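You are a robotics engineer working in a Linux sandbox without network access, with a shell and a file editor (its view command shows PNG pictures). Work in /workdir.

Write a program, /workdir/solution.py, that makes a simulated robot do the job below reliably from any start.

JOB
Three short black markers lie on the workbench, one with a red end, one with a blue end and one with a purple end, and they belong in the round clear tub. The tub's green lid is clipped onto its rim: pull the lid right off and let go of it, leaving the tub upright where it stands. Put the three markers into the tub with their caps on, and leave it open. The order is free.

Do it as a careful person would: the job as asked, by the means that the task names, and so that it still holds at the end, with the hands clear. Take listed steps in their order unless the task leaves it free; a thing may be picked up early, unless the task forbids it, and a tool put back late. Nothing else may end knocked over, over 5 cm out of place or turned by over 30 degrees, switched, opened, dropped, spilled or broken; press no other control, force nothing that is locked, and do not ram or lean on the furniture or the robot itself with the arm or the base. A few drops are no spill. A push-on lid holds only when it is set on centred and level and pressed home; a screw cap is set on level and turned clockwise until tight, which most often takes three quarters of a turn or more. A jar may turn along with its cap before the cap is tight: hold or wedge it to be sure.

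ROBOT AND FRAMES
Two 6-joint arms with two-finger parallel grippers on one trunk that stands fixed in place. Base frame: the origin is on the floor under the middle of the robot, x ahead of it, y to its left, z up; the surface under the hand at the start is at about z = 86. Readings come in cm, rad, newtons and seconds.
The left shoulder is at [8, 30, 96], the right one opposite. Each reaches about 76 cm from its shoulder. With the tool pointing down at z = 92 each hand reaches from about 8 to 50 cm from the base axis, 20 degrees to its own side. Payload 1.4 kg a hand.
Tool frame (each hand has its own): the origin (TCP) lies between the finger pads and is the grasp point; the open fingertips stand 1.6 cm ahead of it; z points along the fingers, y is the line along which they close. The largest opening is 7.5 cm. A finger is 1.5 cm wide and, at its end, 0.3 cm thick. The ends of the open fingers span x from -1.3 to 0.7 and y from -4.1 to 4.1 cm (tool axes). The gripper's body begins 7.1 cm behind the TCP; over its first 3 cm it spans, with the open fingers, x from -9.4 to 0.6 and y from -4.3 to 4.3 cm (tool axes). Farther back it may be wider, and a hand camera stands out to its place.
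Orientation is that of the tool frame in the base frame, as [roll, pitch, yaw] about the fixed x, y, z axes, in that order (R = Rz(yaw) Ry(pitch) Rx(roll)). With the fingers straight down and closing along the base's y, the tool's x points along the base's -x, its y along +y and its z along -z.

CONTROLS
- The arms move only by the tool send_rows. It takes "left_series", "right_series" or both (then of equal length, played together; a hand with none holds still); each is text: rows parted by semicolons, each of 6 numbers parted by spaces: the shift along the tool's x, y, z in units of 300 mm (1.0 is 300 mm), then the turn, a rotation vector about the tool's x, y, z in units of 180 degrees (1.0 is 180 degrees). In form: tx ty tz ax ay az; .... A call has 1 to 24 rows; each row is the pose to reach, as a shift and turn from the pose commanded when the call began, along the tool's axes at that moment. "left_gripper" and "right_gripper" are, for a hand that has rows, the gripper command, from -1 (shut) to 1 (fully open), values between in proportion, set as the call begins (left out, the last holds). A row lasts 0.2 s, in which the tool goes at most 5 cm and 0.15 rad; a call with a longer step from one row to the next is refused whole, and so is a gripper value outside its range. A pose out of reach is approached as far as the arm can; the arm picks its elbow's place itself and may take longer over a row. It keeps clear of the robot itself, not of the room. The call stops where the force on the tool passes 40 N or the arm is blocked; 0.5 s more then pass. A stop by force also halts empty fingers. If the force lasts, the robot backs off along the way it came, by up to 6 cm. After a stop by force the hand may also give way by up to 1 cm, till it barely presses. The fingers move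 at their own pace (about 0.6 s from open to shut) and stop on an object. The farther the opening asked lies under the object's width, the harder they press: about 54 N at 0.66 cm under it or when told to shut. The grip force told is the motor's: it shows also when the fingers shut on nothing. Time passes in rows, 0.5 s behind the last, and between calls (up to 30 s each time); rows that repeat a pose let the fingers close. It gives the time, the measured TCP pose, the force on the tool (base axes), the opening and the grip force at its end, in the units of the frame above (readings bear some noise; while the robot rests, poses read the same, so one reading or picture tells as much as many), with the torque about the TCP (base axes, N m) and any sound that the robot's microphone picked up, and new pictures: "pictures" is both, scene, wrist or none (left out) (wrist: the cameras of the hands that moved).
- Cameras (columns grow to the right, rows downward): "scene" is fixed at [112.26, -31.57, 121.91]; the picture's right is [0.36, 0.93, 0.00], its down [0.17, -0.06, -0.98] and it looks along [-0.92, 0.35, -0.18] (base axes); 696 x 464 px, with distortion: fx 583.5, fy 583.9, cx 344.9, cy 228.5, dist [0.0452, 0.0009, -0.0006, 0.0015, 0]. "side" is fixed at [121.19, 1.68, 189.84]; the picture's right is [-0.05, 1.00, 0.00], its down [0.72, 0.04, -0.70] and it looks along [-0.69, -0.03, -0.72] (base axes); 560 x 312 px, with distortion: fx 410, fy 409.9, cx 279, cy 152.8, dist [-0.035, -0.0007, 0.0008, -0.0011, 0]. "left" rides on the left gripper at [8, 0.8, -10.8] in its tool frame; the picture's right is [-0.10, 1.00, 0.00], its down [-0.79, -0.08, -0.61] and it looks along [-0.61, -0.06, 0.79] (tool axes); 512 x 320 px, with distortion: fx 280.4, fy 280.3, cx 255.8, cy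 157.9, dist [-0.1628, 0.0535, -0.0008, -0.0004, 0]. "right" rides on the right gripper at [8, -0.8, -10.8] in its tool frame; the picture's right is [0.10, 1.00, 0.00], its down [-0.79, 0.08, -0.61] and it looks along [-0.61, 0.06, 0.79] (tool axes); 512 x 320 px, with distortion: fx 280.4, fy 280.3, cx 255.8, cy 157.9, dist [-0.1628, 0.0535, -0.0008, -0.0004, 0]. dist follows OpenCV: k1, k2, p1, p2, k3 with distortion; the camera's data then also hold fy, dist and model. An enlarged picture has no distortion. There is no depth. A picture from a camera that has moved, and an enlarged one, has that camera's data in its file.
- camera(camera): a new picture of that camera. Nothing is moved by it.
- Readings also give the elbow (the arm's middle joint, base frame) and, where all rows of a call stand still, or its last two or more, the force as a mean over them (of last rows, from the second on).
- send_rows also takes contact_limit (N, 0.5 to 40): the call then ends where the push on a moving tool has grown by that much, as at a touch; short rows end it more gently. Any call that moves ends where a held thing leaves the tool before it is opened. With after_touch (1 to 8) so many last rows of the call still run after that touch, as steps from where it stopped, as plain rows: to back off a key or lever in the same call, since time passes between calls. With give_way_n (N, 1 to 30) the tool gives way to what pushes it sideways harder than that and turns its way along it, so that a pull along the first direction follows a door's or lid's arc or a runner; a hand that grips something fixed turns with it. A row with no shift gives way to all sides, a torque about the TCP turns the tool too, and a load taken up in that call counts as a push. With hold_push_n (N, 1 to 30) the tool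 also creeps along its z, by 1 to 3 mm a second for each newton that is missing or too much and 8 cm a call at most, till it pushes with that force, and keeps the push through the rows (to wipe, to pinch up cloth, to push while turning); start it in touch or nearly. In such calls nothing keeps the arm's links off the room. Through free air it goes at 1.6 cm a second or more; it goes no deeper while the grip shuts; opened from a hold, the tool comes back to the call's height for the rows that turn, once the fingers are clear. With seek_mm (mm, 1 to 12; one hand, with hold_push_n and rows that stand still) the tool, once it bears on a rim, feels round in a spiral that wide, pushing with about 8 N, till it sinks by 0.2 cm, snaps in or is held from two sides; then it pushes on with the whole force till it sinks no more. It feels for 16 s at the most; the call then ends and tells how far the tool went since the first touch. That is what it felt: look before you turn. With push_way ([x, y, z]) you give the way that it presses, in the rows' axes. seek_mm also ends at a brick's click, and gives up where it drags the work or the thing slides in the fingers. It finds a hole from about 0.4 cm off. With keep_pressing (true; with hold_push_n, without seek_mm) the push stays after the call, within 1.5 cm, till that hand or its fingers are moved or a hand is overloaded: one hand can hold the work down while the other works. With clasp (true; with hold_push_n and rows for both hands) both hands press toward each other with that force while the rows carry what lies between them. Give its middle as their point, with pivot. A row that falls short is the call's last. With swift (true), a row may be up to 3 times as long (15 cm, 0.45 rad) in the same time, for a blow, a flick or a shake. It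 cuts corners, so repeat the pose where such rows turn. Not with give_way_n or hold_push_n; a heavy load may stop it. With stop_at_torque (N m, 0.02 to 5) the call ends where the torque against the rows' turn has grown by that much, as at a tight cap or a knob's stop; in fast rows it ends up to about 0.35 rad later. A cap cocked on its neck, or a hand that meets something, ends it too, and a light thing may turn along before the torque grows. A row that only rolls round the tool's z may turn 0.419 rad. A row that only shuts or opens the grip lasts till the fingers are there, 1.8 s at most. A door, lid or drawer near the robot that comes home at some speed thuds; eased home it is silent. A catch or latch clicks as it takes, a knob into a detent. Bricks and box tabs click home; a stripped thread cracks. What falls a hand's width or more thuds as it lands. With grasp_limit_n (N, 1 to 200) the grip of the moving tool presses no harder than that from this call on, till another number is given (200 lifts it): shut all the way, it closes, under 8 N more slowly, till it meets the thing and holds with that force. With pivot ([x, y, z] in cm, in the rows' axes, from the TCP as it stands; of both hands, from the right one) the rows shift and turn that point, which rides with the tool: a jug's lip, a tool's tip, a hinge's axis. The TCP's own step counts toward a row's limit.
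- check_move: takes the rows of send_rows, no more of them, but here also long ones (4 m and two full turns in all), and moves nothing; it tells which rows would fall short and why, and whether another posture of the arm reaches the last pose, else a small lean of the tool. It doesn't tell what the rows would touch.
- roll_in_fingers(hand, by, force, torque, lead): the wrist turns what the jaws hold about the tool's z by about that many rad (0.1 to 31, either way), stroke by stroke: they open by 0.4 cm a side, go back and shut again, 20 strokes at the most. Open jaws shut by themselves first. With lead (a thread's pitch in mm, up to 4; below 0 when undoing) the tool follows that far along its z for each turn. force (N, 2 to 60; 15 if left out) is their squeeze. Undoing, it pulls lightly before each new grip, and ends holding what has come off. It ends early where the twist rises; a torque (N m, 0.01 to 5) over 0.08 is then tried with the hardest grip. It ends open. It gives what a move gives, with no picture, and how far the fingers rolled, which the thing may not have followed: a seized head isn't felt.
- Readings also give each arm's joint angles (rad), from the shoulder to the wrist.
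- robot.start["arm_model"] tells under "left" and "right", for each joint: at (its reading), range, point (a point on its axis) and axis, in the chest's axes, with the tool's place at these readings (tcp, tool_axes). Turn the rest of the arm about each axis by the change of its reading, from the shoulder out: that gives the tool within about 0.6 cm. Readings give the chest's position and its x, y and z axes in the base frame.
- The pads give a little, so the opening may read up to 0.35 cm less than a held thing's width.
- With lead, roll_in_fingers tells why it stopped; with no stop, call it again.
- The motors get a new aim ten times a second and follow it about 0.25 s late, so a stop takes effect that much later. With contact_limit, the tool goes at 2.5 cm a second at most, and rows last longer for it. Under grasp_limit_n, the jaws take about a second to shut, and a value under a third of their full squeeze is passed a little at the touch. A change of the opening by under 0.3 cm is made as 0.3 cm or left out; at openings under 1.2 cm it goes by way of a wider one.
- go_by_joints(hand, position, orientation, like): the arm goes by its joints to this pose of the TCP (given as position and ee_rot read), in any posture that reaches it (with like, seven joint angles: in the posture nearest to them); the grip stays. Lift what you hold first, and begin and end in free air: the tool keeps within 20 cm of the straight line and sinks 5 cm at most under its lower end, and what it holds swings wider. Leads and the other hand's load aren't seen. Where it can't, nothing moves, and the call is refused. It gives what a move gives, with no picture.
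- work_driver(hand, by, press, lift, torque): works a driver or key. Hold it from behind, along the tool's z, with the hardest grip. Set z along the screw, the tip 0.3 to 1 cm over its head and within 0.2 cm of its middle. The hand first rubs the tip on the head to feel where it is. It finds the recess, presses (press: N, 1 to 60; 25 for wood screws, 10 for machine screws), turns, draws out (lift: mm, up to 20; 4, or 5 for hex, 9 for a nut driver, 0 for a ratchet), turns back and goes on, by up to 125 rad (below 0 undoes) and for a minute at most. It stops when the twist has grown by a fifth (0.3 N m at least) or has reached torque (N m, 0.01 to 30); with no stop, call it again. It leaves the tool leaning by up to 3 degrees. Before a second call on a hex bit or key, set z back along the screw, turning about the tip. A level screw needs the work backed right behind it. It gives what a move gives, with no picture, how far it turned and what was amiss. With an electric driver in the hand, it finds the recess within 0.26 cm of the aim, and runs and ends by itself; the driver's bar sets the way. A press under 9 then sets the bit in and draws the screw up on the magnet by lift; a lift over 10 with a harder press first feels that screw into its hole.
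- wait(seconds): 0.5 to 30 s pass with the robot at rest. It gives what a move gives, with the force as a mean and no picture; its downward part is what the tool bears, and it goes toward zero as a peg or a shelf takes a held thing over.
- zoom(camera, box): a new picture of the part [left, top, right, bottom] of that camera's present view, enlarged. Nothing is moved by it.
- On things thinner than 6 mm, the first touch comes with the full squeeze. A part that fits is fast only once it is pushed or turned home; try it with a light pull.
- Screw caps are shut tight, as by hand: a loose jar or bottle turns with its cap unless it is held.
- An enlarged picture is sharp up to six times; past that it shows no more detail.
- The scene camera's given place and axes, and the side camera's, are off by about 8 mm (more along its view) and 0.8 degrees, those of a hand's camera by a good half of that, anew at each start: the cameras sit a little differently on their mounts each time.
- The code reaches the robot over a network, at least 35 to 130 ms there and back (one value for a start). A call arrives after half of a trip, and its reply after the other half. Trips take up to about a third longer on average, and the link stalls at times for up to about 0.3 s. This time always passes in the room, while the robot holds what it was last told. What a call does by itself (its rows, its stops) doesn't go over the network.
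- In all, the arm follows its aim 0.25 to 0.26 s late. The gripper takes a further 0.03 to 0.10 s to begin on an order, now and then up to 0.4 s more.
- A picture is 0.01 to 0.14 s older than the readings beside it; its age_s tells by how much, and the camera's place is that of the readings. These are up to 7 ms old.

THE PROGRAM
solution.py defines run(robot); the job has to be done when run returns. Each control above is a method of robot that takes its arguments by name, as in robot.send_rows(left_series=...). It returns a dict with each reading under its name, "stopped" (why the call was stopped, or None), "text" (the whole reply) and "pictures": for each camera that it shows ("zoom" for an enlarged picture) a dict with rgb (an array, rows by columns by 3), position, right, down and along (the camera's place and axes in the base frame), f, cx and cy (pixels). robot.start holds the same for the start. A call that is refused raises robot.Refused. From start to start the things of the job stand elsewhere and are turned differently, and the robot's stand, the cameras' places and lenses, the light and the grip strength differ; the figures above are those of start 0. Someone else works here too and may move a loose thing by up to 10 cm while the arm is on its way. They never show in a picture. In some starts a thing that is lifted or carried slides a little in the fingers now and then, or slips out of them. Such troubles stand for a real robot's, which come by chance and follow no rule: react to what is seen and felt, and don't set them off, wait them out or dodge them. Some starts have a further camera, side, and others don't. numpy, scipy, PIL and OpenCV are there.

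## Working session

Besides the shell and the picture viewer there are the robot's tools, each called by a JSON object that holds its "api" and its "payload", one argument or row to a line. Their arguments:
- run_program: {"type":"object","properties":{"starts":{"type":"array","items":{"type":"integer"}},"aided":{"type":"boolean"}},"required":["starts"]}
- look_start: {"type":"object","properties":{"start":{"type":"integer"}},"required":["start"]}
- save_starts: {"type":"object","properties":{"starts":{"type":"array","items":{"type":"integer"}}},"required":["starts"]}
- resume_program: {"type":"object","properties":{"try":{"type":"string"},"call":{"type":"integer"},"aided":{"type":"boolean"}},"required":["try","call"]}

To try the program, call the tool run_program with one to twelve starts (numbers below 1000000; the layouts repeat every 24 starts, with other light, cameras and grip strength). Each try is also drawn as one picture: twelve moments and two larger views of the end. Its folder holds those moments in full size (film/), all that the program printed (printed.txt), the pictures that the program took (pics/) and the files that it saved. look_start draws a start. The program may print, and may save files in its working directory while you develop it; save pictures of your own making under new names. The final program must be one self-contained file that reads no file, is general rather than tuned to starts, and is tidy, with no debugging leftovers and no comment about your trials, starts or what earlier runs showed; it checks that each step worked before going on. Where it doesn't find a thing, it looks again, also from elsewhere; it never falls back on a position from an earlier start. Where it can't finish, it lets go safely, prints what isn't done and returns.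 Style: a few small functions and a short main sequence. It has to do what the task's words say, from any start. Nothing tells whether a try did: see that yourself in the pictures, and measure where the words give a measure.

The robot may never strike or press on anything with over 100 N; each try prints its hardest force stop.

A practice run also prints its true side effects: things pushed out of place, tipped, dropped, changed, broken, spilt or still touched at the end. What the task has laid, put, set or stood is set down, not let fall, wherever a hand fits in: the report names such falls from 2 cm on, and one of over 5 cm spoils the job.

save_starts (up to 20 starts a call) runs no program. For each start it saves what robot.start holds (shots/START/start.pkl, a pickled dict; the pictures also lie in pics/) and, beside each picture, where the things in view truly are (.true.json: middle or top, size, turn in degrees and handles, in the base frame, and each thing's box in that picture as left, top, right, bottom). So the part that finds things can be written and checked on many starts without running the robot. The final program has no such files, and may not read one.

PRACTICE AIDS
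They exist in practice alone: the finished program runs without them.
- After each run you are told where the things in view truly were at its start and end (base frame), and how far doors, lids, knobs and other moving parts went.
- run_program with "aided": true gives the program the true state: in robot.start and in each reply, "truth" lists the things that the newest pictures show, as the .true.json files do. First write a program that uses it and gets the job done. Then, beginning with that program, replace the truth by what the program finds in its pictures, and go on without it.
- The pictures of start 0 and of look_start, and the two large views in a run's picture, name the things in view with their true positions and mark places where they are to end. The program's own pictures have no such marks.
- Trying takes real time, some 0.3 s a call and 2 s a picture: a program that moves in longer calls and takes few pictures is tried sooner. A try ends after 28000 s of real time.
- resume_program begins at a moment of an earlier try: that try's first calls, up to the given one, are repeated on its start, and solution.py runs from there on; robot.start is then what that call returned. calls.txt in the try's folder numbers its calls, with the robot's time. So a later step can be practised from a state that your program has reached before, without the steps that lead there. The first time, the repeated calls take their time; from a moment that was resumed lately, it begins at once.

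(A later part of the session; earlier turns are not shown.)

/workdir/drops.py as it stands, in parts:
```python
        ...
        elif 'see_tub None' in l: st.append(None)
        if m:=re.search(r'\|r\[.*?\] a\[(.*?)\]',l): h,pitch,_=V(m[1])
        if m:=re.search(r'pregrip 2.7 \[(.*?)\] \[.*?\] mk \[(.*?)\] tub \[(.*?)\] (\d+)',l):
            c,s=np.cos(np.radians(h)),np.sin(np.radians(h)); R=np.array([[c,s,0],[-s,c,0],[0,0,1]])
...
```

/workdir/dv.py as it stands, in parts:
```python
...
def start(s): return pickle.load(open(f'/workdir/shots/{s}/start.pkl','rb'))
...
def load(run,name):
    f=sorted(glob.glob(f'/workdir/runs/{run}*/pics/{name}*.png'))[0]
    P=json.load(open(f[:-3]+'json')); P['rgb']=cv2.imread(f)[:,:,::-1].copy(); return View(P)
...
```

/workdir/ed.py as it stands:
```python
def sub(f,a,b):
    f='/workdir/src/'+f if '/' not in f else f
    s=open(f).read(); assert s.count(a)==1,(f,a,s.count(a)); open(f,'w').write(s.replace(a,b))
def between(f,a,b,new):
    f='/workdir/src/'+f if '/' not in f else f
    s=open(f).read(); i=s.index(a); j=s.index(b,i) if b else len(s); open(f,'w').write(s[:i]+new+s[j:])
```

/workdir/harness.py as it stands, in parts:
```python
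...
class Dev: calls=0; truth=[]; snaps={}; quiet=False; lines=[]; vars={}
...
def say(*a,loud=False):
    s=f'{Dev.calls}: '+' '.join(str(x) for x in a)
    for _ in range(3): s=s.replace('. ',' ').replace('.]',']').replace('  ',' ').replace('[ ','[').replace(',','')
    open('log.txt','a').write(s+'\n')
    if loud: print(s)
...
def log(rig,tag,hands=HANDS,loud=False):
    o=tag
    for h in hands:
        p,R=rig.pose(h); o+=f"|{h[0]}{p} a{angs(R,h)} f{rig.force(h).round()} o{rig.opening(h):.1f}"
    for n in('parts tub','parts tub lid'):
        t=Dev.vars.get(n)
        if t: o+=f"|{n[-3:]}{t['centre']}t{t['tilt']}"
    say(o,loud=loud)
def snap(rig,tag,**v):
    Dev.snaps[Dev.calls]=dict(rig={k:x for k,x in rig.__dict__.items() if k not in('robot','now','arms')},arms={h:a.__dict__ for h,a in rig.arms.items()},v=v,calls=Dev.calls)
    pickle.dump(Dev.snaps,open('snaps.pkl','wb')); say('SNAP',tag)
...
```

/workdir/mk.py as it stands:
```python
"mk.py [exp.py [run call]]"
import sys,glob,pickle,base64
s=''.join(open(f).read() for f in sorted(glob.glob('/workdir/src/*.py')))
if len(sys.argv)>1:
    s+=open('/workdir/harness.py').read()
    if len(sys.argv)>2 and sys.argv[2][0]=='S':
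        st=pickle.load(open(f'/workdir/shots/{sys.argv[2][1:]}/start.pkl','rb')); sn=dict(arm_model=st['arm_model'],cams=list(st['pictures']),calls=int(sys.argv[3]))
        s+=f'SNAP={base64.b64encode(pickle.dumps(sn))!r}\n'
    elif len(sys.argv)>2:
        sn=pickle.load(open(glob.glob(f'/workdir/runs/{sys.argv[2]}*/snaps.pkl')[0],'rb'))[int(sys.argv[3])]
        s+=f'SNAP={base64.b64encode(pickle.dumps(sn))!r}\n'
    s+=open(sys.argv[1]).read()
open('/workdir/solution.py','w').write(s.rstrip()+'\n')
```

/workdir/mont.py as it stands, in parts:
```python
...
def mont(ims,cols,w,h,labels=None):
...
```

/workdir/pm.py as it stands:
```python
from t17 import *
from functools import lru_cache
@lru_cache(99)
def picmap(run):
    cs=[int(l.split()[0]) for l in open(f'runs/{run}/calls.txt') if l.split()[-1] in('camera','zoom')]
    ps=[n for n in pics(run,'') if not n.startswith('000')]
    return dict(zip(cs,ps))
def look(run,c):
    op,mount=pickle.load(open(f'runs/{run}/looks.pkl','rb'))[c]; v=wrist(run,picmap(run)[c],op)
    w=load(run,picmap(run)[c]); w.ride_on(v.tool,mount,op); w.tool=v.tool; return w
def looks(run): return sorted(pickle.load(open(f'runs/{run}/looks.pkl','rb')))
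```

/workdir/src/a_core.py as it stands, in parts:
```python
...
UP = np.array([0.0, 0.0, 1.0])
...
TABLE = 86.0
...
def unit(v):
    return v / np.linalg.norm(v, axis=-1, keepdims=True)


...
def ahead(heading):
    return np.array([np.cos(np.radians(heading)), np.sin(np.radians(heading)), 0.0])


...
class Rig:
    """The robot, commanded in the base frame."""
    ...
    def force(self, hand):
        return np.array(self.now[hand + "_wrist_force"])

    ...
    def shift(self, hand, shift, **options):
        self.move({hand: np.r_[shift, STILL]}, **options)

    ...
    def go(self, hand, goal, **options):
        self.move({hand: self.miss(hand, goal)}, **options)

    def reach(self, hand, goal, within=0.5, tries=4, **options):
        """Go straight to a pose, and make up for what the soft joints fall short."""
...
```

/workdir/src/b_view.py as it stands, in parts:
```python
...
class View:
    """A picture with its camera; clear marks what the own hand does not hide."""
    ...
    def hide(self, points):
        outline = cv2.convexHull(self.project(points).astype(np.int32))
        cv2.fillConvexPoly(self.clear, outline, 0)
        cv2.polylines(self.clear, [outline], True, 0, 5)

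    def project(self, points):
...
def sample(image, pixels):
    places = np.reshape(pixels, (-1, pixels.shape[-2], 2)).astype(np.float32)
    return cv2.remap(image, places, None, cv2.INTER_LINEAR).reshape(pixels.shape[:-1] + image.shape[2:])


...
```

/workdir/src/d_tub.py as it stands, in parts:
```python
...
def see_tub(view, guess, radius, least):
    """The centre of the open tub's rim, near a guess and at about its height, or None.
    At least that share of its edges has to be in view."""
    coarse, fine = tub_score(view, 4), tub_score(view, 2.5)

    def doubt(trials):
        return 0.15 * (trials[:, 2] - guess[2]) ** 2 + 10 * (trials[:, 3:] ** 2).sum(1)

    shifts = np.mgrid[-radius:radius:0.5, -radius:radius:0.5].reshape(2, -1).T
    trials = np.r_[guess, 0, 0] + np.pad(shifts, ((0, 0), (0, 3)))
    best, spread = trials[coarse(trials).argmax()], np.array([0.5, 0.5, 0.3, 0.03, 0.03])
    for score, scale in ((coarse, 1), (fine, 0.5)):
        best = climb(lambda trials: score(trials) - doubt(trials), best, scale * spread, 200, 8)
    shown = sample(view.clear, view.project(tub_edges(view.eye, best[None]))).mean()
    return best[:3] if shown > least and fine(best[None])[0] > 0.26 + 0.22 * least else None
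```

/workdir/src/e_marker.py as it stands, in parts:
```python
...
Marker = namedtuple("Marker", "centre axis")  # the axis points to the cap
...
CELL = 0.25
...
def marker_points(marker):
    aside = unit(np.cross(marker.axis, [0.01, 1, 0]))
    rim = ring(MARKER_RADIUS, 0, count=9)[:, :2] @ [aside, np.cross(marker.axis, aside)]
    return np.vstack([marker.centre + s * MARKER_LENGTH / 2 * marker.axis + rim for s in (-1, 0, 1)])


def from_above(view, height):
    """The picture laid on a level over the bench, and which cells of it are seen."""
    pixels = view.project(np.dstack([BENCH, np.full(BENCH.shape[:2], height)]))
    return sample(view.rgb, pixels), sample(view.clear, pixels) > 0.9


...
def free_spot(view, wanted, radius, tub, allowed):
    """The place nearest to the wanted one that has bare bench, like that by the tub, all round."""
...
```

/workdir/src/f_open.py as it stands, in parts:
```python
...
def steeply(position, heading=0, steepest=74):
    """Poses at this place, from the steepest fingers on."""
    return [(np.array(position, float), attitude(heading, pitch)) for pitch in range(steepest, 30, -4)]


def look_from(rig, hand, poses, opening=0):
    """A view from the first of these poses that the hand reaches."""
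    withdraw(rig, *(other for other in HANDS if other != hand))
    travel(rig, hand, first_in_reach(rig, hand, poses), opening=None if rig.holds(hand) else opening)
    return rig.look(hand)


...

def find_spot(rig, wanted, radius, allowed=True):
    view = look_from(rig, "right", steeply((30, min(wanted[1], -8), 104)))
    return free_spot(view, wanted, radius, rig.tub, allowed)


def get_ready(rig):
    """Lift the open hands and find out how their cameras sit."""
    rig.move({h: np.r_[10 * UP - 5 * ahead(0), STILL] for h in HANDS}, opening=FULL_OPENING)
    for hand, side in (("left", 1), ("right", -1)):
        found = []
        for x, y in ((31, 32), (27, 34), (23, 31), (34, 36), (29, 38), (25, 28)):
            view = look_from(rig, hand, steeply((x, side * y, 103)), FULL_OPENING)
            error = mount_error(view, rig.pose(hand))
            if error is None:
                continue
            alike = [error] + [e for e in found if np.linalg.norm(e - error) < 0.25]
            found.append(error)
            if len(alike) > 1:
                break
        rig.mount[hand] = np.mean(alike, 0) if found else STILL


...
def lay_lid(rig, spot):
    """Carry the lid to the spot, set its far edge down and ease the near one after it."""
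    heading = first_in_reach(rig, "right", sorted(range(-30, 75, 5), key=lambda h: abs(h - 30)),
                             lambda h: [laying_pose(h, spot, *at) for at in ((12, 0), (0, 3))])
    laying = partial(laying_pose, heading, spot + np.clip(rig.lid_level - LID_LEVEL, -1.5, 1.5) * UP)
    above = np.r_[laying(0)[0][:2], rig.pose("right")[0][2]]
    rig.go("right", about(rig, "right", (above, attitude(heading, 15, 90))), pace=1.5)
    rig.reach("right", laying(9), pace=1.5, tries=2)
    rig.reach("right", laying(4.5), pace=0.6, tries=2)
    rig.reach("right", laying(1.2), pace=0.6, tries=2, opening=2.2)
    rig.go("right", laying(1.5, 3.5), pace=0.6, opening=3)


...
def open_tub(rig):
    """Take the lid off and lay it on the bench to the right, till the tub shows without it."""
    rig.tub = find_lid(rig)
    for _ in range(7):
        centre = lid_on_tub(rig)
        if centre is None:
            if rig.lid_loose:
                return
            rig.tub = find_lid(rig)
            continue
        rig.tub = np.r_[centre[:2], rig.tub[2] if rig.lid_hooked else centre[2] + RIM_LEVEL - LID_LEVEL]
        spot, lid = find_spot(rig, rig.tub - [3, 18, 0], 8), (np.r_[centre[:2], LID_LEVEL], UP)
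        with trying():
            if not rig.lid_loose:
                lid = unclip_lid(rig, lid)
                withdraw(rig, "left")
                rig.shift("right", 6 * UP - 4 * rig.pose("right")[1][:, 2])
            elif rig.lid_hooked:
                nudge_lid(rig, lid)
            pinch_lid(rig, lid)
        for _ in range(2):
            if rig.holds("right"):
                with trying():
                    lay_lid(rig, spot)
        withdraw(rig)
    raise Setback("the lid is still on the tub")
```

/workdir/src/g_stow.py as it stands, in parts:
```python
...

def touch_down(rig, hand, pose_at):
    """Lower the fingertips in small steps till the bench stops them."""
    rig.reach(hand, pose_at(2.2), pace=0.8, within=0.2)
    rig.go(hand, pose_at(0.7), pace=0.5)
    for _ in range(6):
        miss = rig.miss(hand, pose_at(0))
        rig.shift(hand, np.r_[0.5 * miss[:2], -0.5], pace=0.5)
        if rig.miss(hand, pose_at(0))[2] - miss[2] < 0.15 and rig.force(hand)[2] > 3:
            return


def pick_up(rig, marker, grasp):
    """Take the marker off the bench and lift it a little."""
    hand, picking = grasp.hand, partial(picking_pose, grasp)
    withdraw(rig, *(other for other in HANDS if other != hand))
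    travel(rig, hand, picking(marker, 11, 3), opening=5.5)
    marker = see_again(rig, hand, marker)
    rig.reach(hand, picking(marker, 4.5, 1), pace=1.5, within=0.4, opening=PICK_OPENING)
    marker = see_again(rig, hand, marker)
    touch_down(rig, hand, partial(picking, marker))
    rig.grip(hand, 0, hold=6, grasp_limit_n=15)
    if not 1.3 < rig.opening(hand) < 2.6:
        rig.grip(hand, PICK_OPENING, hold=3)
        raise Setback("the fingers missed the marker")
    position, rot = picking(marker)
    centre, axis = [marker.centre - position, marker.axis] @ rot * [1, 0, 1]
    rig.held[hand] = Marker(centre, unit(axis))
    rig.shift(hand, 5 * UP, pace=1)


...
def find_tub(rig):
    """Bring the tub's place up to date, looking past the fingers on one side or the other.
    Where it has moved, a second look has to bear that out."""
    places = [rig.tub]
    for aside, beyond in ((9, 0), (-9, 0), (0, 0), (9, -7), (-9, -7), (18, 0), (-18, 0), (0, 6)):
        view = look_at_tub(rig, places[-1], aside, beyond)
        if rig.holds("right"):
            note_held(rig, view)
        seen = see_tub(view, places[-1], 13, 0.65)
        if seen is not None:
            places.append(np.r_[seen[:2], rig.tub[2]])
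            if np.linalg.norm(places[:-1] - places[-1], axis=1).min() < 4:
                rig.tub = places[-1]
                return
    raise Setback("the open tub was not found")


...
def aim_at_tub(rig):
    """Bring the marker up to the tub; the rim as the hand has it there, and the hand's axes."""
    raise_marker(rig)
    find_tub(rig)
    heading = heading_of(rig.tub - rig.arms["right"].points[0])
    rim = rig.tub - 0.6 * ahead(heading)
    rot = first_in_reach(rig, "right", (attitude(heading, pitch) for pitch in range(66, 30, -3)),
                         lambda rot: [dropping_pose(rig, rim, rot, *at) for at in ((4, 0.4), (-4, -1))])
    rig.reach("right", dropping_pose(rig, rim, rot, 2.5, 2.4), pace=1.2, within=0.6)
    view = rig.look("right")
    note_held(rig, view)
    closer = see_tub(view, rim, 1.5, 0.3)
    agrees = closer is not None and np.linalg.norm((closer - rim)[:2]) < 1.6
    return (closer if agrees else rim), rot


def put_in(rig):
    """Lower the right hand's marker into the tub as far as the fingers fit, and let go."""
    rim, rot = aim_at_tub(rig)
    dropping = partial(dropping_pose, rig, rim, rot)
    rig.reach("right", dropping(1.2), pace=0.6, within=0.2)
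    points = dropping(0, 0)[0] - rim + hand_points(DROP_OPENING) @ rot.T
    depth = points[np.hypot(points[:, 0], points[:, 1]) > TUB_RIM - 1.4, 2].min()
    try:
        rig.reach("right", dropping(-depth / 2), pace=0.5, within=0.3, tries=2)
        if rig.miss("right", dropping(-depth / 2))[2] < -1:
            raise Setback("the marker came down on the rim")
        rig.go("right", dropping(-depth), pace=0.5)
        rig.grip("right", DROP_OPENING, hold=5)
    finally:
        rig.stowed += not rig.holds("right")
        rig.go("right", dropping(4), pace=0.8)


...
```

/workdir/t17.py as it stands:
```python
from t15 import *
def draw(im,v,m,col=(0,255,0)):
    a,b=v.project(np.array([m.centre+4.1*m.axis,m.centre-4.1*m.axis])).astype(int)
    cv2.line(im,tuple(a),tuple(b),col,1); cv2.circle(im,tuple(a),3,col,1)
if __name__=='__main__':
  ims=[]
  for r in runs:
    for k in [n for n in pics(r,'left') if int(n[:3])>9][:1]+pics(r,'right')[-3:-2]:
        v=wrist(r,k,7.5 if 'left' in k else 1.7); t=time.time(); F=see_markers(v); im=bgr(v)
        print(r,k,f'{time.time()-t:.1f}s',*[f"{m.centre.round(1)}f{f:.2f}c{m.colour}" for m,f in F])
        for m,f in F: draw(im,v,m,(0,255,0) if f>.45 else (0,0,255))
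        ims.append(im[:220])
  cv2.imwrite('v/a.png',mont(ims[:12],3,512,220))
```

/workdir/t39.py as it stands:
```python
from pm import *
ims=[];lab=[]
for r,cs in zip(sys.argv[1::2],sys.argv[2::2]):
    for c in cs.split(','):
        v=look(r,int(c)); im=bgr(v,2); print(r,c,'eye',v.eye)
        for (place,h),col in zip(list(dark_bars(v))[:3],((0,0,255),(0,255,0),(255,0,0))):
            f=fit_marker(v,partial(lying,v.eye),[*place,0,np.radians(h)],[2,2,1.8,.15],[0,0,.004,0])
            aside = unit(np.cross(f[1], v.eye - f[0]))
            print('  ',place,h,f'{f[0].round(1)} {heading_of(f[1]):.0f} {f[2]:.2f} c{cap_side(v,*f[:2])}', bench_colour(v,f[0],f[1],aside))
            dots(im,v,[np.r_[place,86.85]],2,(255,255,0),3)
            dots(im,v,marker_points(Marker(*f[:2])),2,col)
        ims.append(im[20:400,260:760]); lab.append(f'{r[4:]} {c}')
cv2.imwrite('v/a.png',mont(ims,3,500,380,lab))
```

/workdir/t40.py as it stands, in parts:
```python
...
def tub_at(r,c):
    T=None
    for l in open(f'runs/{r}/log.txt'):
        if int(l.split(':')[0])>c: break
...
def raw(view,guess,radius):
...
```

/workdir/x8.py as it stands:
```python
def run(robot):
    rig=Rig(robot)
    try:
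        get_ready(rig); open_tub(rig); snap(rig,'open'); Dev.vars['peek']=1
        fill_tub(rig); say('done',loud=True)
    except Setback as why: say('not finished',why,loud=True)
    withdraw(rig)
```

View /workdir/runs/042_start40/film.png

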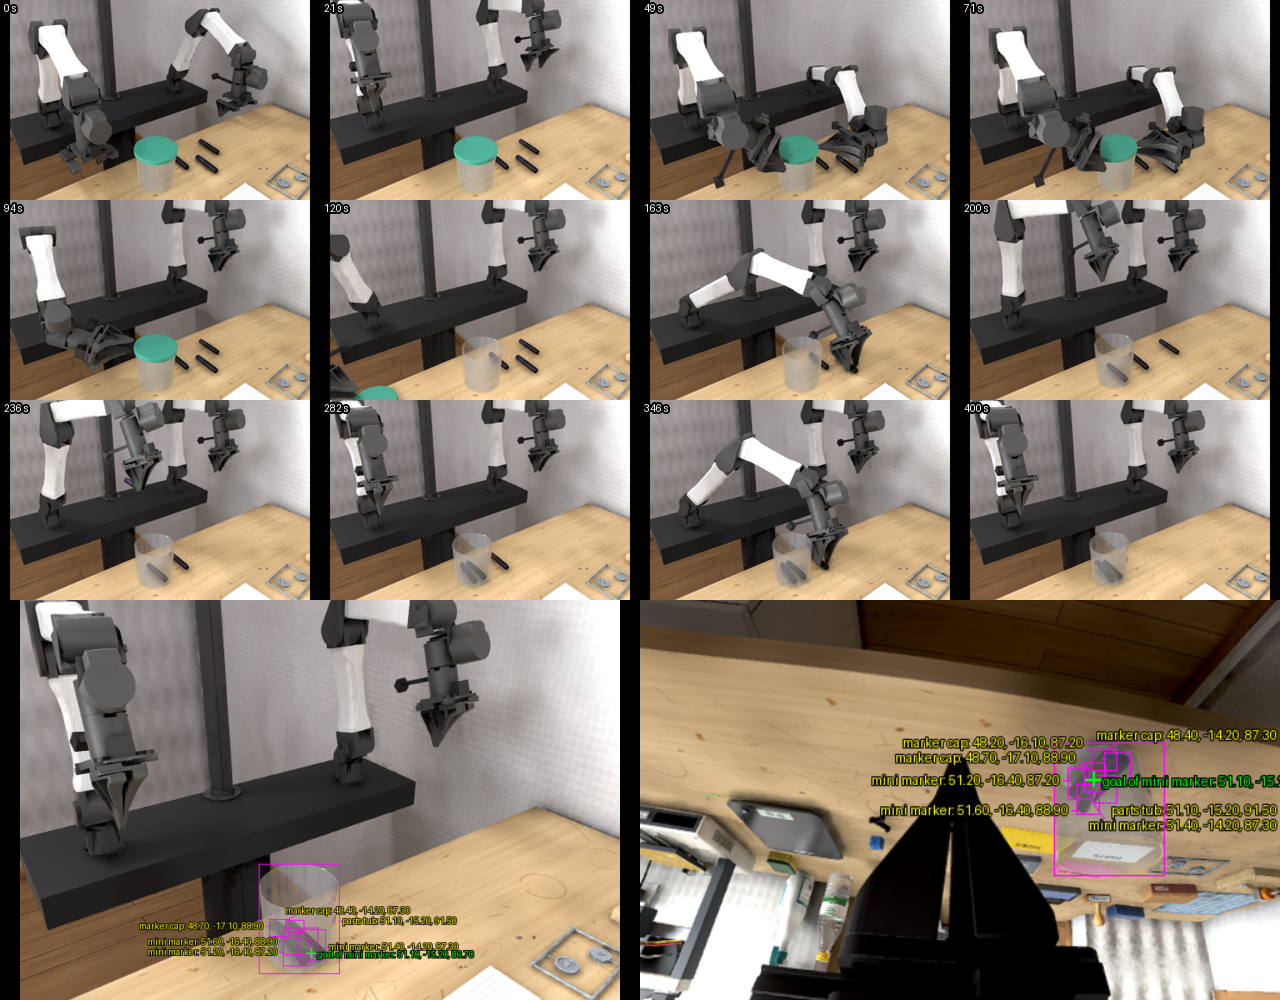

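```bash
cd /workdir && cat > t45.py <<'EOF'
import sys,re,glob,numpy as np
V=lambda s:np.array([float(x) for x in s.split()])
for d in sorted(sum((glob.glob(f'runs/{p}_*') for p in sys.argv[1:]),[])):
    L=open(d+'/log.txt').read().split('SNAP')[0].split('\n'); o=''; lz=None; on=False
    for l in L:
        if m:=re.search(r'see \(array\(\[(.*?)\]',l): lz=V(m[1])[2]
        if 'grip right' in l: o=f'{d[5:8]}/{d[14:]:4} lz{lz}'; on=True; n=0
        elif on and (m:=re.search(r'm\[(.*?)\]\|r\[(.*?)\] a\[(.*?)\] f\[(.*?)\] o([\d.]+).*lid\[(.*?)\]t(\d+)',l)):
            n+=1
            if 4<=n<=6: o+=f" |z{V(m[2])[2]} m{V(m[1])[2]} p{V(m[3])[1]:.0f} f{V(m[4])[2]:.0f} o{m[5]} L{V(m[6])[2]}t{m[7]}"
            if n==6: o+=f' h{V(m[3])[0]:.0f} x{V(m[6])[0]}'
    print(o)
EOF
python t45.py 038 040 041 042; cat > t46.py <<'EOF'
from pm import *
import glob,json,pickle
# bench front edge from the scene/side camera at the start
for s in (0,2,3,15,16,20,21):
    for cam in ('side','scene'):
        f=glob.glob(f'shots/{s}/start.pkl')
        if not f: continue
        st=pickle.load(open(f[0],'rb'))
        if cam not in st['pictures']: continue
        v=View(st['pictures'][cam]); xs=np.arange(20,60,.5)
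        c=sample(v.rgb,v.project(np.c_[xs,xs*0+(-8 if cam=='scene' else -45),xs*0+86][None]))[0]
        w=(c[:,0]>0.75*np.median(c[-12:,0])); print(s,cam,xs[w][0])
EOF
python t46.py; ls shots
```

```text
038/101  lz97.1 |z91.9 m-0.2 p30 f3 o1.0 L89.0t26 |z88.3 m0.2 p30 f2 o2.2 L87.0t4 |z88.7 m0.0 p30 f-2 o3.0 L86.5t0 h30 x50.1
038/127  lz98.1 |z92.9 m-0.2 p29 f4 o1.0 L89.1t27 |z88.9 m0.5 p31 f-1 o2.2 L86.8t2 |z89.6 m0.1 p30 f-2 o3.0 L86.5t0 h30 x50.1
038/152  lz98.0 |z106.9 m-0.0 p71 f-4 o0.0 L86.5t0
038/181  lz95.1 |z89.8 m0.0 p29 f3 o1.0 L88.5t20 |z86.3 m0.2 p30 f-3 o2.2 L86.5t0 |z87.2 m-0.4 p30 f-4 o3.0 L86.5t0 h29 x46.4
038/24   lz97.5 |z92.3 m-0.2 p29 f0 o1.0 L88.9t24 |z88.5 m0.4 p31 f4 o2.2 L86.5t0 |z88.9 m0.2 p31 f-1 o3.0 L86.5t0 h40 x45.2
038/3    lz97.0 |z91.6 m0.0 p30 f3 o1.0 L89.0t26 |z88.3 m0.0 p30 f2 o2.2 L87.3t7 |z88.5 m0.1 p30 f-2 o3.0 L86.5t0 h30 x50.3

038/76   lz96.1 |z90.8 m-0.1 p29 f1 o1.0 L88.7t22 |z87.3 m0.1 p31 f4 o2.2 L86.8t2 |z87.6 m0.1 p30 f-1 o3.0 L86.5t0 h31 x45.6
040/214  lz96.6 |z91.5 m-0.2 p30 f2 o1.0 L88.7t22 |z88.0 m-0.1 p30 f3 o2.2 L86.8t2 |z88.3 m-0.1 p29 f1 o3.0 L86.5t0 h30 x47.2
040/235  lz97.3 |z92.2 m-0.3 p29 f3 o1.0 L88.8t23 |z88.5 m0.2 p30 f3 o2.2 L86.7t2 |z88.9 m0.0 p30 f1 o3.0 L86.5t0 h50 x39.1
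040/260  lz97.2 |z92.2 m-0.5 p29 f2 o1.0 L88.8t23 |z88.6 m-0.1 p30 f3 o2.2 L86.8t2 |z88.9 m-0.2 p29 f1 o3.0 L86.5t0 h31 x60.1
040/279  lz95.7 |z90.7 m-0.4 p29 f2 o1.0 L88.6t21 |z87.4 m-0.4 p30 f4 o2.2 L86.7t2 |z86.6 m0.7 p31 f-2 o3.0 L86.5t0 h30 x52.3
040/50   lz97.8 |z92.6 m-0.1 p29 f3 o1.0 L88.8t24 |z88.8 m0.4 p32 f4 o2.2 L86.7t2 |z89.1 m0.3 p30 f1 o3.0 L86.5t0 h30 x42.6
040/76   lz96.1 |z90.9 m-0.1 p29 f3 o1.1 L88.8t23 |z87.3 m0.1 p31 f5 o2.2 L86.8t2 |z87.6 m0.1 p30 f1 o3.0 L86.5t0 h31 x45.2
041/152  lz98.1 |z93.1 m-0.4 p29 f3 o1.0 L89.2t28 |z89.5 m-0.1 p30 f-2 o2.2 L87.2t6 |z89.7 m0.0 p30 f-2 o3.0 L86.5t0 h30 x47.7
041/260  lz97.3 |z91.7 m0.2 p30 f2 o1.0 L88.5t20 |z88.6 m-0.0 p30 f2 o2.2 L86.5t0 |z89.0 m-0.1 p29 f0 o3.0 L86.5t0 h30 x60.7
041/27   lz96.9 |z91.8 m-0.3 p30 f2 o1.0 L89.1t27 |z87.9 m0.3 p30 f1 o2.2 L87.1t5 |z88.6 m-0.1 p30 f-1 o3.0 L86.5t0 h30 x51.6
041/30   lz96.2 |z91.2 m-0.3 p29 f3 o1.0 L88.7t22 |z87.6 m-0.1 p30 f5 o2.2 L86.7t2 |z88.0 m-0.1 p29 f-0 o3.0 L86.5t0 h45 x44.4
041/33   lz95.7 |z90.7 m-0.4 p29 f3 o1.0 L88.7t22 |z87.2 m-0.1 p30 f5 o2.2 L86.7t2 |z87.6 m-0.3 p29 f-1 o3.0 L86.5t0 h45 x44.4
041/41   lz96.1 |z90.4 m0.4 p30 f3 o1.1 L88.0t15 |z88.1 m-0.6 p30 f8 o2.2 L86.5t0 |z88.4 m-0.6 p26 f5 o3.0 L86.5t0 h31 x44.7
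042/25   lz98.2 |z93.1 m-0.3 p30 f3 o1.0 L89.2t28 |z89.2 m0.3 p30 f2 o2.2 L87.1t5 |z89.8 m-0.1 p31 f-2 o3.0 L86.5t0 h40 x43.5
042/29   lz97.1 |z92.0 m-0.2 p30 f3 o1.0 L89.0t26 |z88.3 m0.1 p30 f-1 o2.2 L87.0t4 |z88.6 m0.2 p30 f-2 o3.0 L86.5t0 h31 x50.4
042/31   lz98.2 |z92.8 m-0.0 p30 f3 o1.0 L89.0t26 |z89.2 m0.3 p30 f2 o2.2 L87.0t4 |z89.7 m0.1 p31 f-1 o3.0 L86.5t0 h30 x50.0
042/34   lz96.5 |z91.3 m-0.1 p29 f4 o1.0 L88.8t23 |z87.7 m0.2 p31 f4 o2.2 L86.7t2 |z88.3 m-0.1 p30 f-0 o3.0 L86.5t0 h44 x42.2
042/35   lz96.9 |z91.7 m-0.1 p30 f4 o1.0 L88.7t23 |z88.2 m0.0 p30 f4 o2.2 L86.8t2 |z88.5 m0.0 p29 f1 o3.0 L86.5t0 h30 x51.0
042/36   lz95.3 |z90.3 m-0.3 p30 f3 o1.0 L88.5t21 |z87.0 m-0.4 p30 f5 o2.2 L86.7t2 |z86.7 m0.2 p30 f2 o3.0 L86.5t0 h31 x44.2
042/40   lz95.7 |z90.7 m-0.3 p29 f3 o1.1 L88.1t16 |z89.1 m-2.0 p26 f15 o2.1 L86.6t1 |z82.2 m5.2 p40 f2 o3.0 L86.6t1 h30 x47.0
042/45   lz96.1 |z91.1 m-0.3 p29 f2 o1.0 L88.7t22 |z87.6 m-0.2 p30 f4 o2.2 L86.7t2 |z87.7 m0.0 p30 f0 o3.0 L86.5t0 h30 x44.6
0 side 38.0
0 scene 34.5
2 side 32.0
2 scene 40.5
3 side 53.0
3 scene 48.5
15 side 48.5
15 scene 47.0
16 side 46.0
16 scene 41.0
20 side 43.0
20 scene 45.5
21 side 41.0
21 scene 38.0
0
1
10
11
12
13
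14
15
16
17
18
19
2
20
21
22
23
3
4
5
6
7
8
9
```

```bash
cd /workdir && cat > t47.py <<'EOF'
from pm import *
import re,glob
ims=[];lab=[]
for r in sys.argv[1:]:
    m=re.search(r'(\d+): +free_spot \[(.*?)\]',open(f'runs/{r}/log.txt').read()); v=look(r,int(m[1])); s=np.array([float(x) for x in m[2].split()])
    col,seen=from_above(v,TABLE); im=np.ascontiguousarray((col*seen[...,None])[...,::-1].astype(np.uint8))
    for x in range(30,80,10): cv2.line(im,(0,int((x-20)/CELL)),(8,int((x-20)/CELL)),(0,255,255))
    cv2.circle(im,(int((s[1]+60)/CELL),int((s[0]-20)/CELL)),int(8/CELL),(0,0,255)); ims.append(im[:,:340]); lab.append(r[4:])
cv2.imwrite('v/a.png',mont(ims,3,510,348,lab))
EOF
python t47.py 042_start40 042_start35 042_start29 041_start260 040_start279 042_start45
```

```text
(no output)
```

View /workdir/v/a.png

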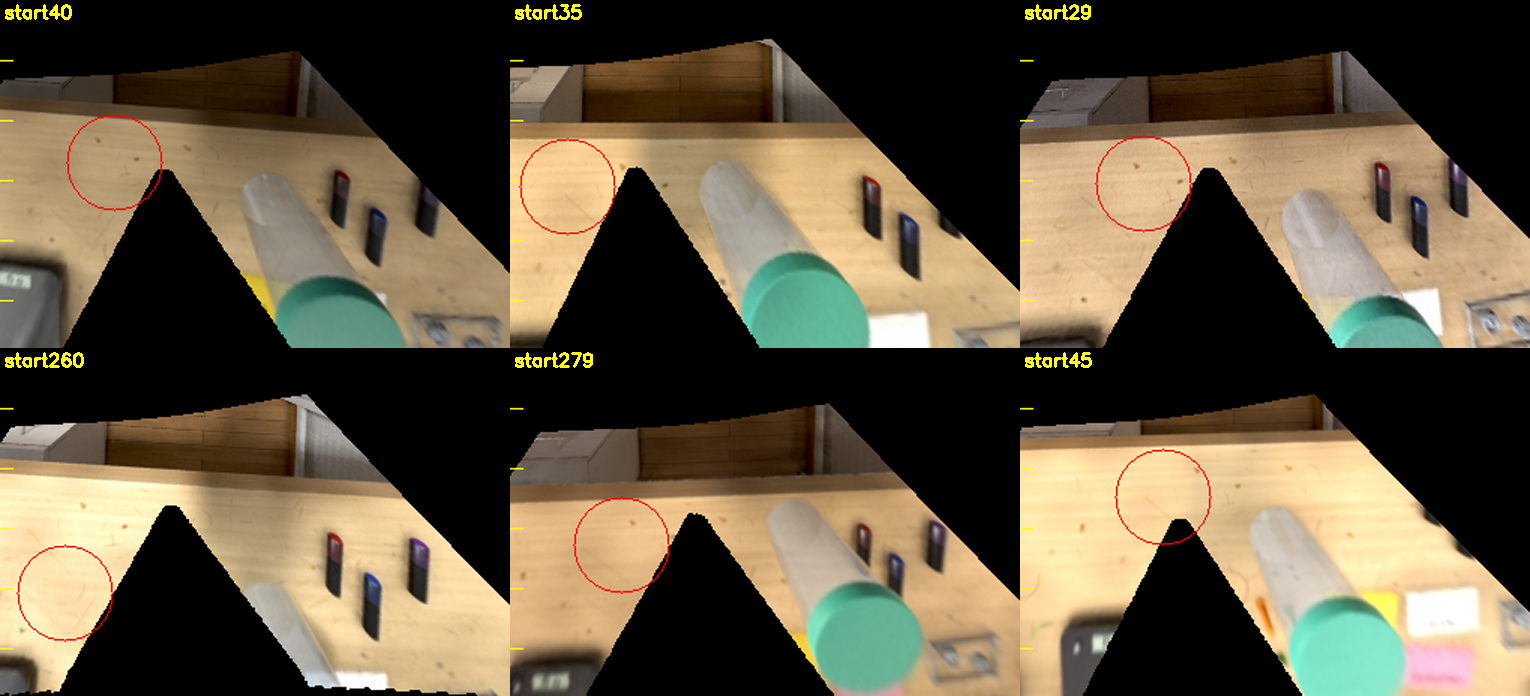

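```bash
cd /workdir && cat > t48.py <<'EOF'
from t40 import *
import glob
V=lambda s:np.array([float(x) for x in s.split()])
def raw2(view,guess,radius): return raw(view,guess,radius)
rows=[]
for d in sorted(sum((glob.glob(f'runs/{p}_*') for p in sys.argv[1:]),[])):
    r=d[5:]; L=open(d+'/log.txt').read().replace('array','').replace('(([','([').split('\n'); st=[]; held=None; lz=None; sees=0
    for l in L:
        if m:=re.search(r': see \(+\[(.*?)\]',l):
            sees+=1
            if sees==2: lz=V(m[1])[2]+.25
        if m:=re.search(r'(\d+): see_held',l): held=int(m[1])
        if m:=re.search(r'(\d+): see_tub (?:\(\[(.*?)\]|None)',l): st.append((int(m[1]),m[2] and V(m[2])))
        if m:=re.search(r'\|r\[.*?\] a\[(.*?)\]',l): h,pitch,_=V(m[1])
        if 'pregrip 2.7' in l:
            c=st[-1][0]; far=[s for s in st[:-1] if s[1] is not None][-1][1]; T=tub_at(r,c); v=look(r,c); a=ahead(h)
            # hide the marker roughly
            p,R=v.tool; v.hide(p+marker_points(Marker(np.array([.8,0,.8]),unit(np.array([-np.sin(np.radians(pitch)),0,np.cos(np.radians(pitch))])*[-1,0,1])))@R.T) if 0 else None
            g=np.r_[far[:2],lz]-.6*a; b,sh,s=raw(v,g,2.5)
            rows.append((pitch,r[:3]+'/'+r[9:],c,(far-T)@a,None if st[-1][1] is None else (st[-1][1]-T)@a,(b[:3]-T)@a,b[2]-lz,sh,s))
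for x in sorted(rows,key=lambda x:x[0]):
    if x[0]<56 or x[4] is None or abs(x[4]-.45)>.35 or abs(x[5]-.45)>.35: print('p%.0f %s %d far%.1f near%s | %.1f dz%.1f sh%.2f s%.2f'%(*x[:4],'-' if x[4] is None else '%.1f'%x[4],*x[5:]))
print(len(rows),[ (round(x[7],2),round(float(x[8]),2)) for x in rows if x[0]>=56][::4])
EOF
python t48.py 038 040 041 042
```

```text
p39 038/3 283 far1.2 near- | -2.6 dz0.3 sh0.18 s0.23
p39 040/260 157 far0.5 near3.6 | 2.6 dz0.3 sh0.57 s0.31
p39 041/27 104 far1.9 near3.5 | 3.5 dz-0.2 sh0.55 s0.34
p39 041/27 183 far2.1 near3.9 | 3.8 dz0.2 sh0.59 s0.36
p40 038/3 96 far1.0 near3.4 | 3.4 dz0.2 sh0.61 s0.37
p40 040/260 120 far0.7 near2.9 | -3.3 dz-0.0 sh0.18 s0.26
p40 040/260 194 far0.0 near1.2 | 1.2 dz0.3 sh0.60 s0.46
p42 038/3 183 far0.9 near0.7 | 0.7 dz0.2 sh0.51 s0.44
p42 041/27 264 far2.0 near1.1 | 3.7 dz0.0 sh0.61 s0.34
p45 038/101 178 far1.4 near0.7 | 0.8 dz0.1 sh0.53 s0.53
p45 038/101 254 far1.3 near0.7 | 1.0 dz0.2 sh0.52 s0.42
p45 041/260 102 far0.1 near0.2 | 0.9 dz0.0 sh0.56 s0.31
p45 041/260 134 far0.1 near0.9 | 0.9 dz0.0 sh0.54 s0.34
p45 041/260 168 far0.0 near0.4 | 0.4 dz0.1 sh0.56 s0.30
p48 038/101 141 far1.3 near0.8 | 0.8 dz0.0 sh0.60 s0.54
p48 038/127 123 far1.1 near0.2 | 0.2 dz0.4 sh0.38 s0.44
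p48 042/29 163 far1.0 near0.4 | 2.6 dz-0.1 sh0.59 s0.26
p48 042/29 244 far1.0 near0.6 | 0.5 dz0.1 sh0.52 s0.47
p48 042/31 106 far1.3 near0.4 | 0.4 dz0.2 sh0.39 s0.42
p51 038/127 162 far1.3 near0.3 | 0.3 dz0.2 sh0.54 s0.48
p51 038/127 202 far1.6 near0.3 | 0.3 dz0.2 sh0.48 s0.49
p51 042/29 131 far1.1 near0.5 | 0.5 dz0.1 sh0.58 s0.51
p51 042/31 137 far1.2 near0.5 | 0.5 dz-0.0 sh0.51 s0.46
p51 042/31 172 far1.4 near0.4 | 0.4 dz0.0 sh0.45 s0.44
p54 038/152 94 far2.1 near- | 3.1 dz0.2 sh0.63 s0.22
p54 038/152 135 far2.1 near1.1 | 1.1 dz0.2 sh0.58 s0.42
p54 038/152 173 far2.1 near0.4 | 0.3 dz0.4 sh0.58 s0.46
p54 041/152 101 far1.4 near0.9 | 0.7 dz0.1 sh0.57 s0.33
p54 041/152 135 far1.5 near0.4 | 0.4 dz0.4 sh0.58 s0.49
p65 038/76 212 far1.2 near1.2 | 1.2 dz0.1 sh0.70 s0.42
p66 038/76 169 far1.2 near1.0 | 0.5 dz-0.0 sh0.65 s0.49
p66 038/76 261 far1.3 near1.2 | 1.2 dz-0.0 sh0.67 s0.41
p66 040/235 200 far0.1 near0.2 | 0.1 dz0.1 sh0.67 s0.53
p66 040/76 177 far2.4 near0.8 | 0.4 dz0.0 sh0.61 s0.46
81 [(np.float32(0.72), 0.49), (np.float32(0.55), 0.43), (np.float32(0.67), 0.41), (np.float32(0.66), 0.5), (np.float32(0.57), 0.5), (np.float32(0.67), 0.5), (np.float32(0.63), 0.47), (np.float32(0.65), 0.53), (np.float32(0.62), 0.47), (np.float32(0.58), 0.35), (np.float32(0.74), 0.5), (np.float32(0.62), 0.54), (np.float32(0.71), 0.44)]
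```

```bash
cd /workdir && python - <<'EOF'
from ed import sub,between
sub('d_tub.py','''    """The centre of the open tub's rim, near a guess and at about its height, or None.
    At least that share of its edges has to be in view."""''','''    """The centre of the open tub's rim, near a guess and at about its height, and how well it
    fits; not at all where less than the least share of its edges is in view."""''')
sub('d_tub.py','''    return best[:3] if shown > least and fine(best[None])[0] > 0.26 + 0.22 * least else None
''','''    return best[:3], fine(best[None])[0] * (shown > least)
''')
sub('g_stow.py','''        seen = see_tub(view, places[-1], 13, 0.65)
        if seen is not None:
''','''        seen, fit = see_tub(view, places[-1], 13, 0.65)
        if fit > 0.4:
''')
between('g_stow.py','    closer = see_tub(','\n\ndef put_in','''    closer, fit = see_tub(view, rim, 2, 0.3)
    off = np.linalg.norm((closer - rim)[:2])
    return (closer if fit > 0.4 and off < 4 or fit > 0.32 and off < 1.6 else rim), rot
''')
between('f_open.py','def find_spot','def get_ready','''def find_spot(rig, wanted, radius, allowed=True):
    """A free place on the bench, seen from the tub's side so that the fingers do not hide it."""
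    y = wanted[1] + 15 * np.sign(rig.tub[1] - wanted[1])
    view = look_from(rig, "right", steeply((30, min(y, -8), 104)))
    return free_spot(view, wanted, radius, rig.tub, allowed)


def feel_down(rig, hand, goal):
    """Lower the hand over a goal in small steps, till the bench stops its fingertips."""
    for _ in range(6):
        miss = rig.miss(hand, goal)
        rig.shift(hand, np.r_[0.5 * miss[:2], -0.5], pace=0.5)
        if rig.miss(hand, goal)[2] - miss[2] < 0.15 and rig.force(hand)[2] > 3:
            return


''')
between('g_stow.py','def touch_down','def pick_up','''def touch_down(rig, hand, pose_at):
    """Bring the fingertips down to the bench along the fingers."""
    rig.reach(hand, pose_at(2.2), pace=0.8, within=0.2)
    rig.go(hand, pose_at(0.7), pace=0.5)
    feel_down(rig, hand, pose_at(0))


''')
sub('f_open.py','''    rig.reach("right", laying(1.2), pace=0.6, tries=2, opening=2.2)
    rig.go("right", laying(1.5, 3.5), pace=0.6, opening=3)
''','''    rig.go("right", laying(2.6), pace=0.6, opening=2.2)
    feel_down(rig, "right", laying(1.2))
    rig.shift("right", 0.9 * UP - 3.5 * ahead(heading), pace=0.6, opening=3)
''')
sub('f_open.py','find_spot(rig, rig.tub - [3, 18, 0], 8)','find_spot(rig, rig.tub - [3, 18, 0], 10.5)')
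EOF
sed -i "s/^_wrap('see_tub'.*/_wrap('see_tub',lambda r,*a:(r[0],'true',_near('parts tub',r[0])+[0,0,5.45],round(float(r[1]),2)))/" harness.py
cat >> harness.py <<'EOF'
_feel=feel_down
def feel_down(rig,hand,goal):
    c=Dev.calls; _feel(rig,hand,goal); log(rig,f'felt{Dev.calls-c} m{rig.miss(hand,goal)[:3]}',[hand])
EOF
cat > x14.py <<'EOF'
def run(robot):
    rig=Rig(robot)
    try:
        get_ready(rig); open_tub(rig); snap(rig,'open'); rig.look('scene'); log(rig,'end')
    except Setback as why: say('not finished',why,loud=True)
EOF
python mk.py x8.py; ./l2.sh 042_start40 128 160 | cut -c1-200;  ./l2.sh 042_start29 210 222 | cut -c1-200
```

```text
134: pregrip 2.7 [51.9 -15.2 92.8] [0 0 2] mk [50.9 -15.2 93.5] tub [51.9 -14.7 91.5] 0
135: grip right 2.72 0.0
138: see_tub ([51.3 -15.6 95.2]) 'true' ([51.9 -14.8 97 ]))
140: see_markers [([51.9 -6 83.3]) -2 ([52.3 -5 86.9]))]
140: choose_grasp ([51.9 -6 83.3]) ('right' -1 56 0 -10))
143: see_markers []
143: setback: the marker is not where it was
146: see_tub ([51.3 -15.8 95.3]) 'true' ([51.9 -14.8 97 ]))
148: see_markers [([51.9 -5.9 83.3]) -2 ([52.3 -5 86.9]))]
151: see_markers [([52.4 -5.7 86.2]) 1 ([52.3 -5 86.9]))]
151: choose_grasp ([52.4 -5.7 86.2]) ('right' -1 52 -10 -10))
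155: see_markers [([53.2 -6.2 84.8]) 1 ([52.3 -5 86.9]))]
158: see_markers []
158: setback: the marker is not where it was
159: OOR right can: row 7 (row 7: joint 4 at its end (1 is at the shoulder); short by 0.6 cm and 0.0 rad)
210: grip left 3.81 0.1
215: see_tub ([58.3 -10.6 97.3]) 'true' ([57.5 -11.1 97 ]))
217: see_markers [([48.6 3.6 87.6]) 2 ([49 3 86.8])) ([35.7 8.2 85.8]) 1 ([49 3 86.8]))]
217: choose_grasp ([35.7 8.2 85.8]) ('right' -1 64 10 0))
220: see_markers []
220: setback: the marker is not where it was
```

```bash
cd /workdir && python mk.py; python t39.py 042_start40 143,155,158 042_start29 217; python mk.py x8.py
```

```text
042_start40 143 eye [31.43 -3.56 96.44]
   [49.   -5.75] 0 [53.4 -6.2 84.7] -1 0.62 c0 [152.63 129.36  97.48]
   [39.75  1.5 ] 90 [38.8 -0.4 85.3] 108 0.61 c0 None
   [74.75 -4.5 ] 80 [81.4 -4.7 86.1] 82 0.64 c0 [170.84 132.69 114.04]
042_start40 155 eye [31.7  -0.52 97.52]
   [49.5  -5.25] 0 [53.1 -6.2 84.8] 0 0.63 c-1 [139.66 116.53  84.42]
   [77.25 -3.5 ] 80 [77.9 -3.1 87.4] 75 0.58 c0 [165.73 117.49 111.05]
   [74.25 15.5 ] 90 [77.2 16.1 86.7] 89 0.60 c0 None
042_start40 158 eye [37.87 -2.67 91.96]
   [ 74.5 -12. ] 170 [ 77.1 -13.   86.9] 167 0.67 c0 None
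   [49.75 -5.25] 0 [53.5 -6.2 85.4] 1 0.61 c0 [132.19 110.67  83.64]
   [ 77.5  -12.25] 0 [ 78.3 -13.3  86.6] -16 0.68 c0 None
042_start29 217 eye [ 20.04  -9.23 113.66]
   [49.75  4.25] 0 [48.6  3.6 87.6] 2 0.75 c-1 [146.56 118.66  89.06]
   [ 77.75 -37.  ] 0 [ 82.6 -36.8  86.8] -14 0.44 c0 None
   [ 41.75 -16.5 ] 100 [ 40.1 -16.8  86.3] 109 0.52 c0 None
```

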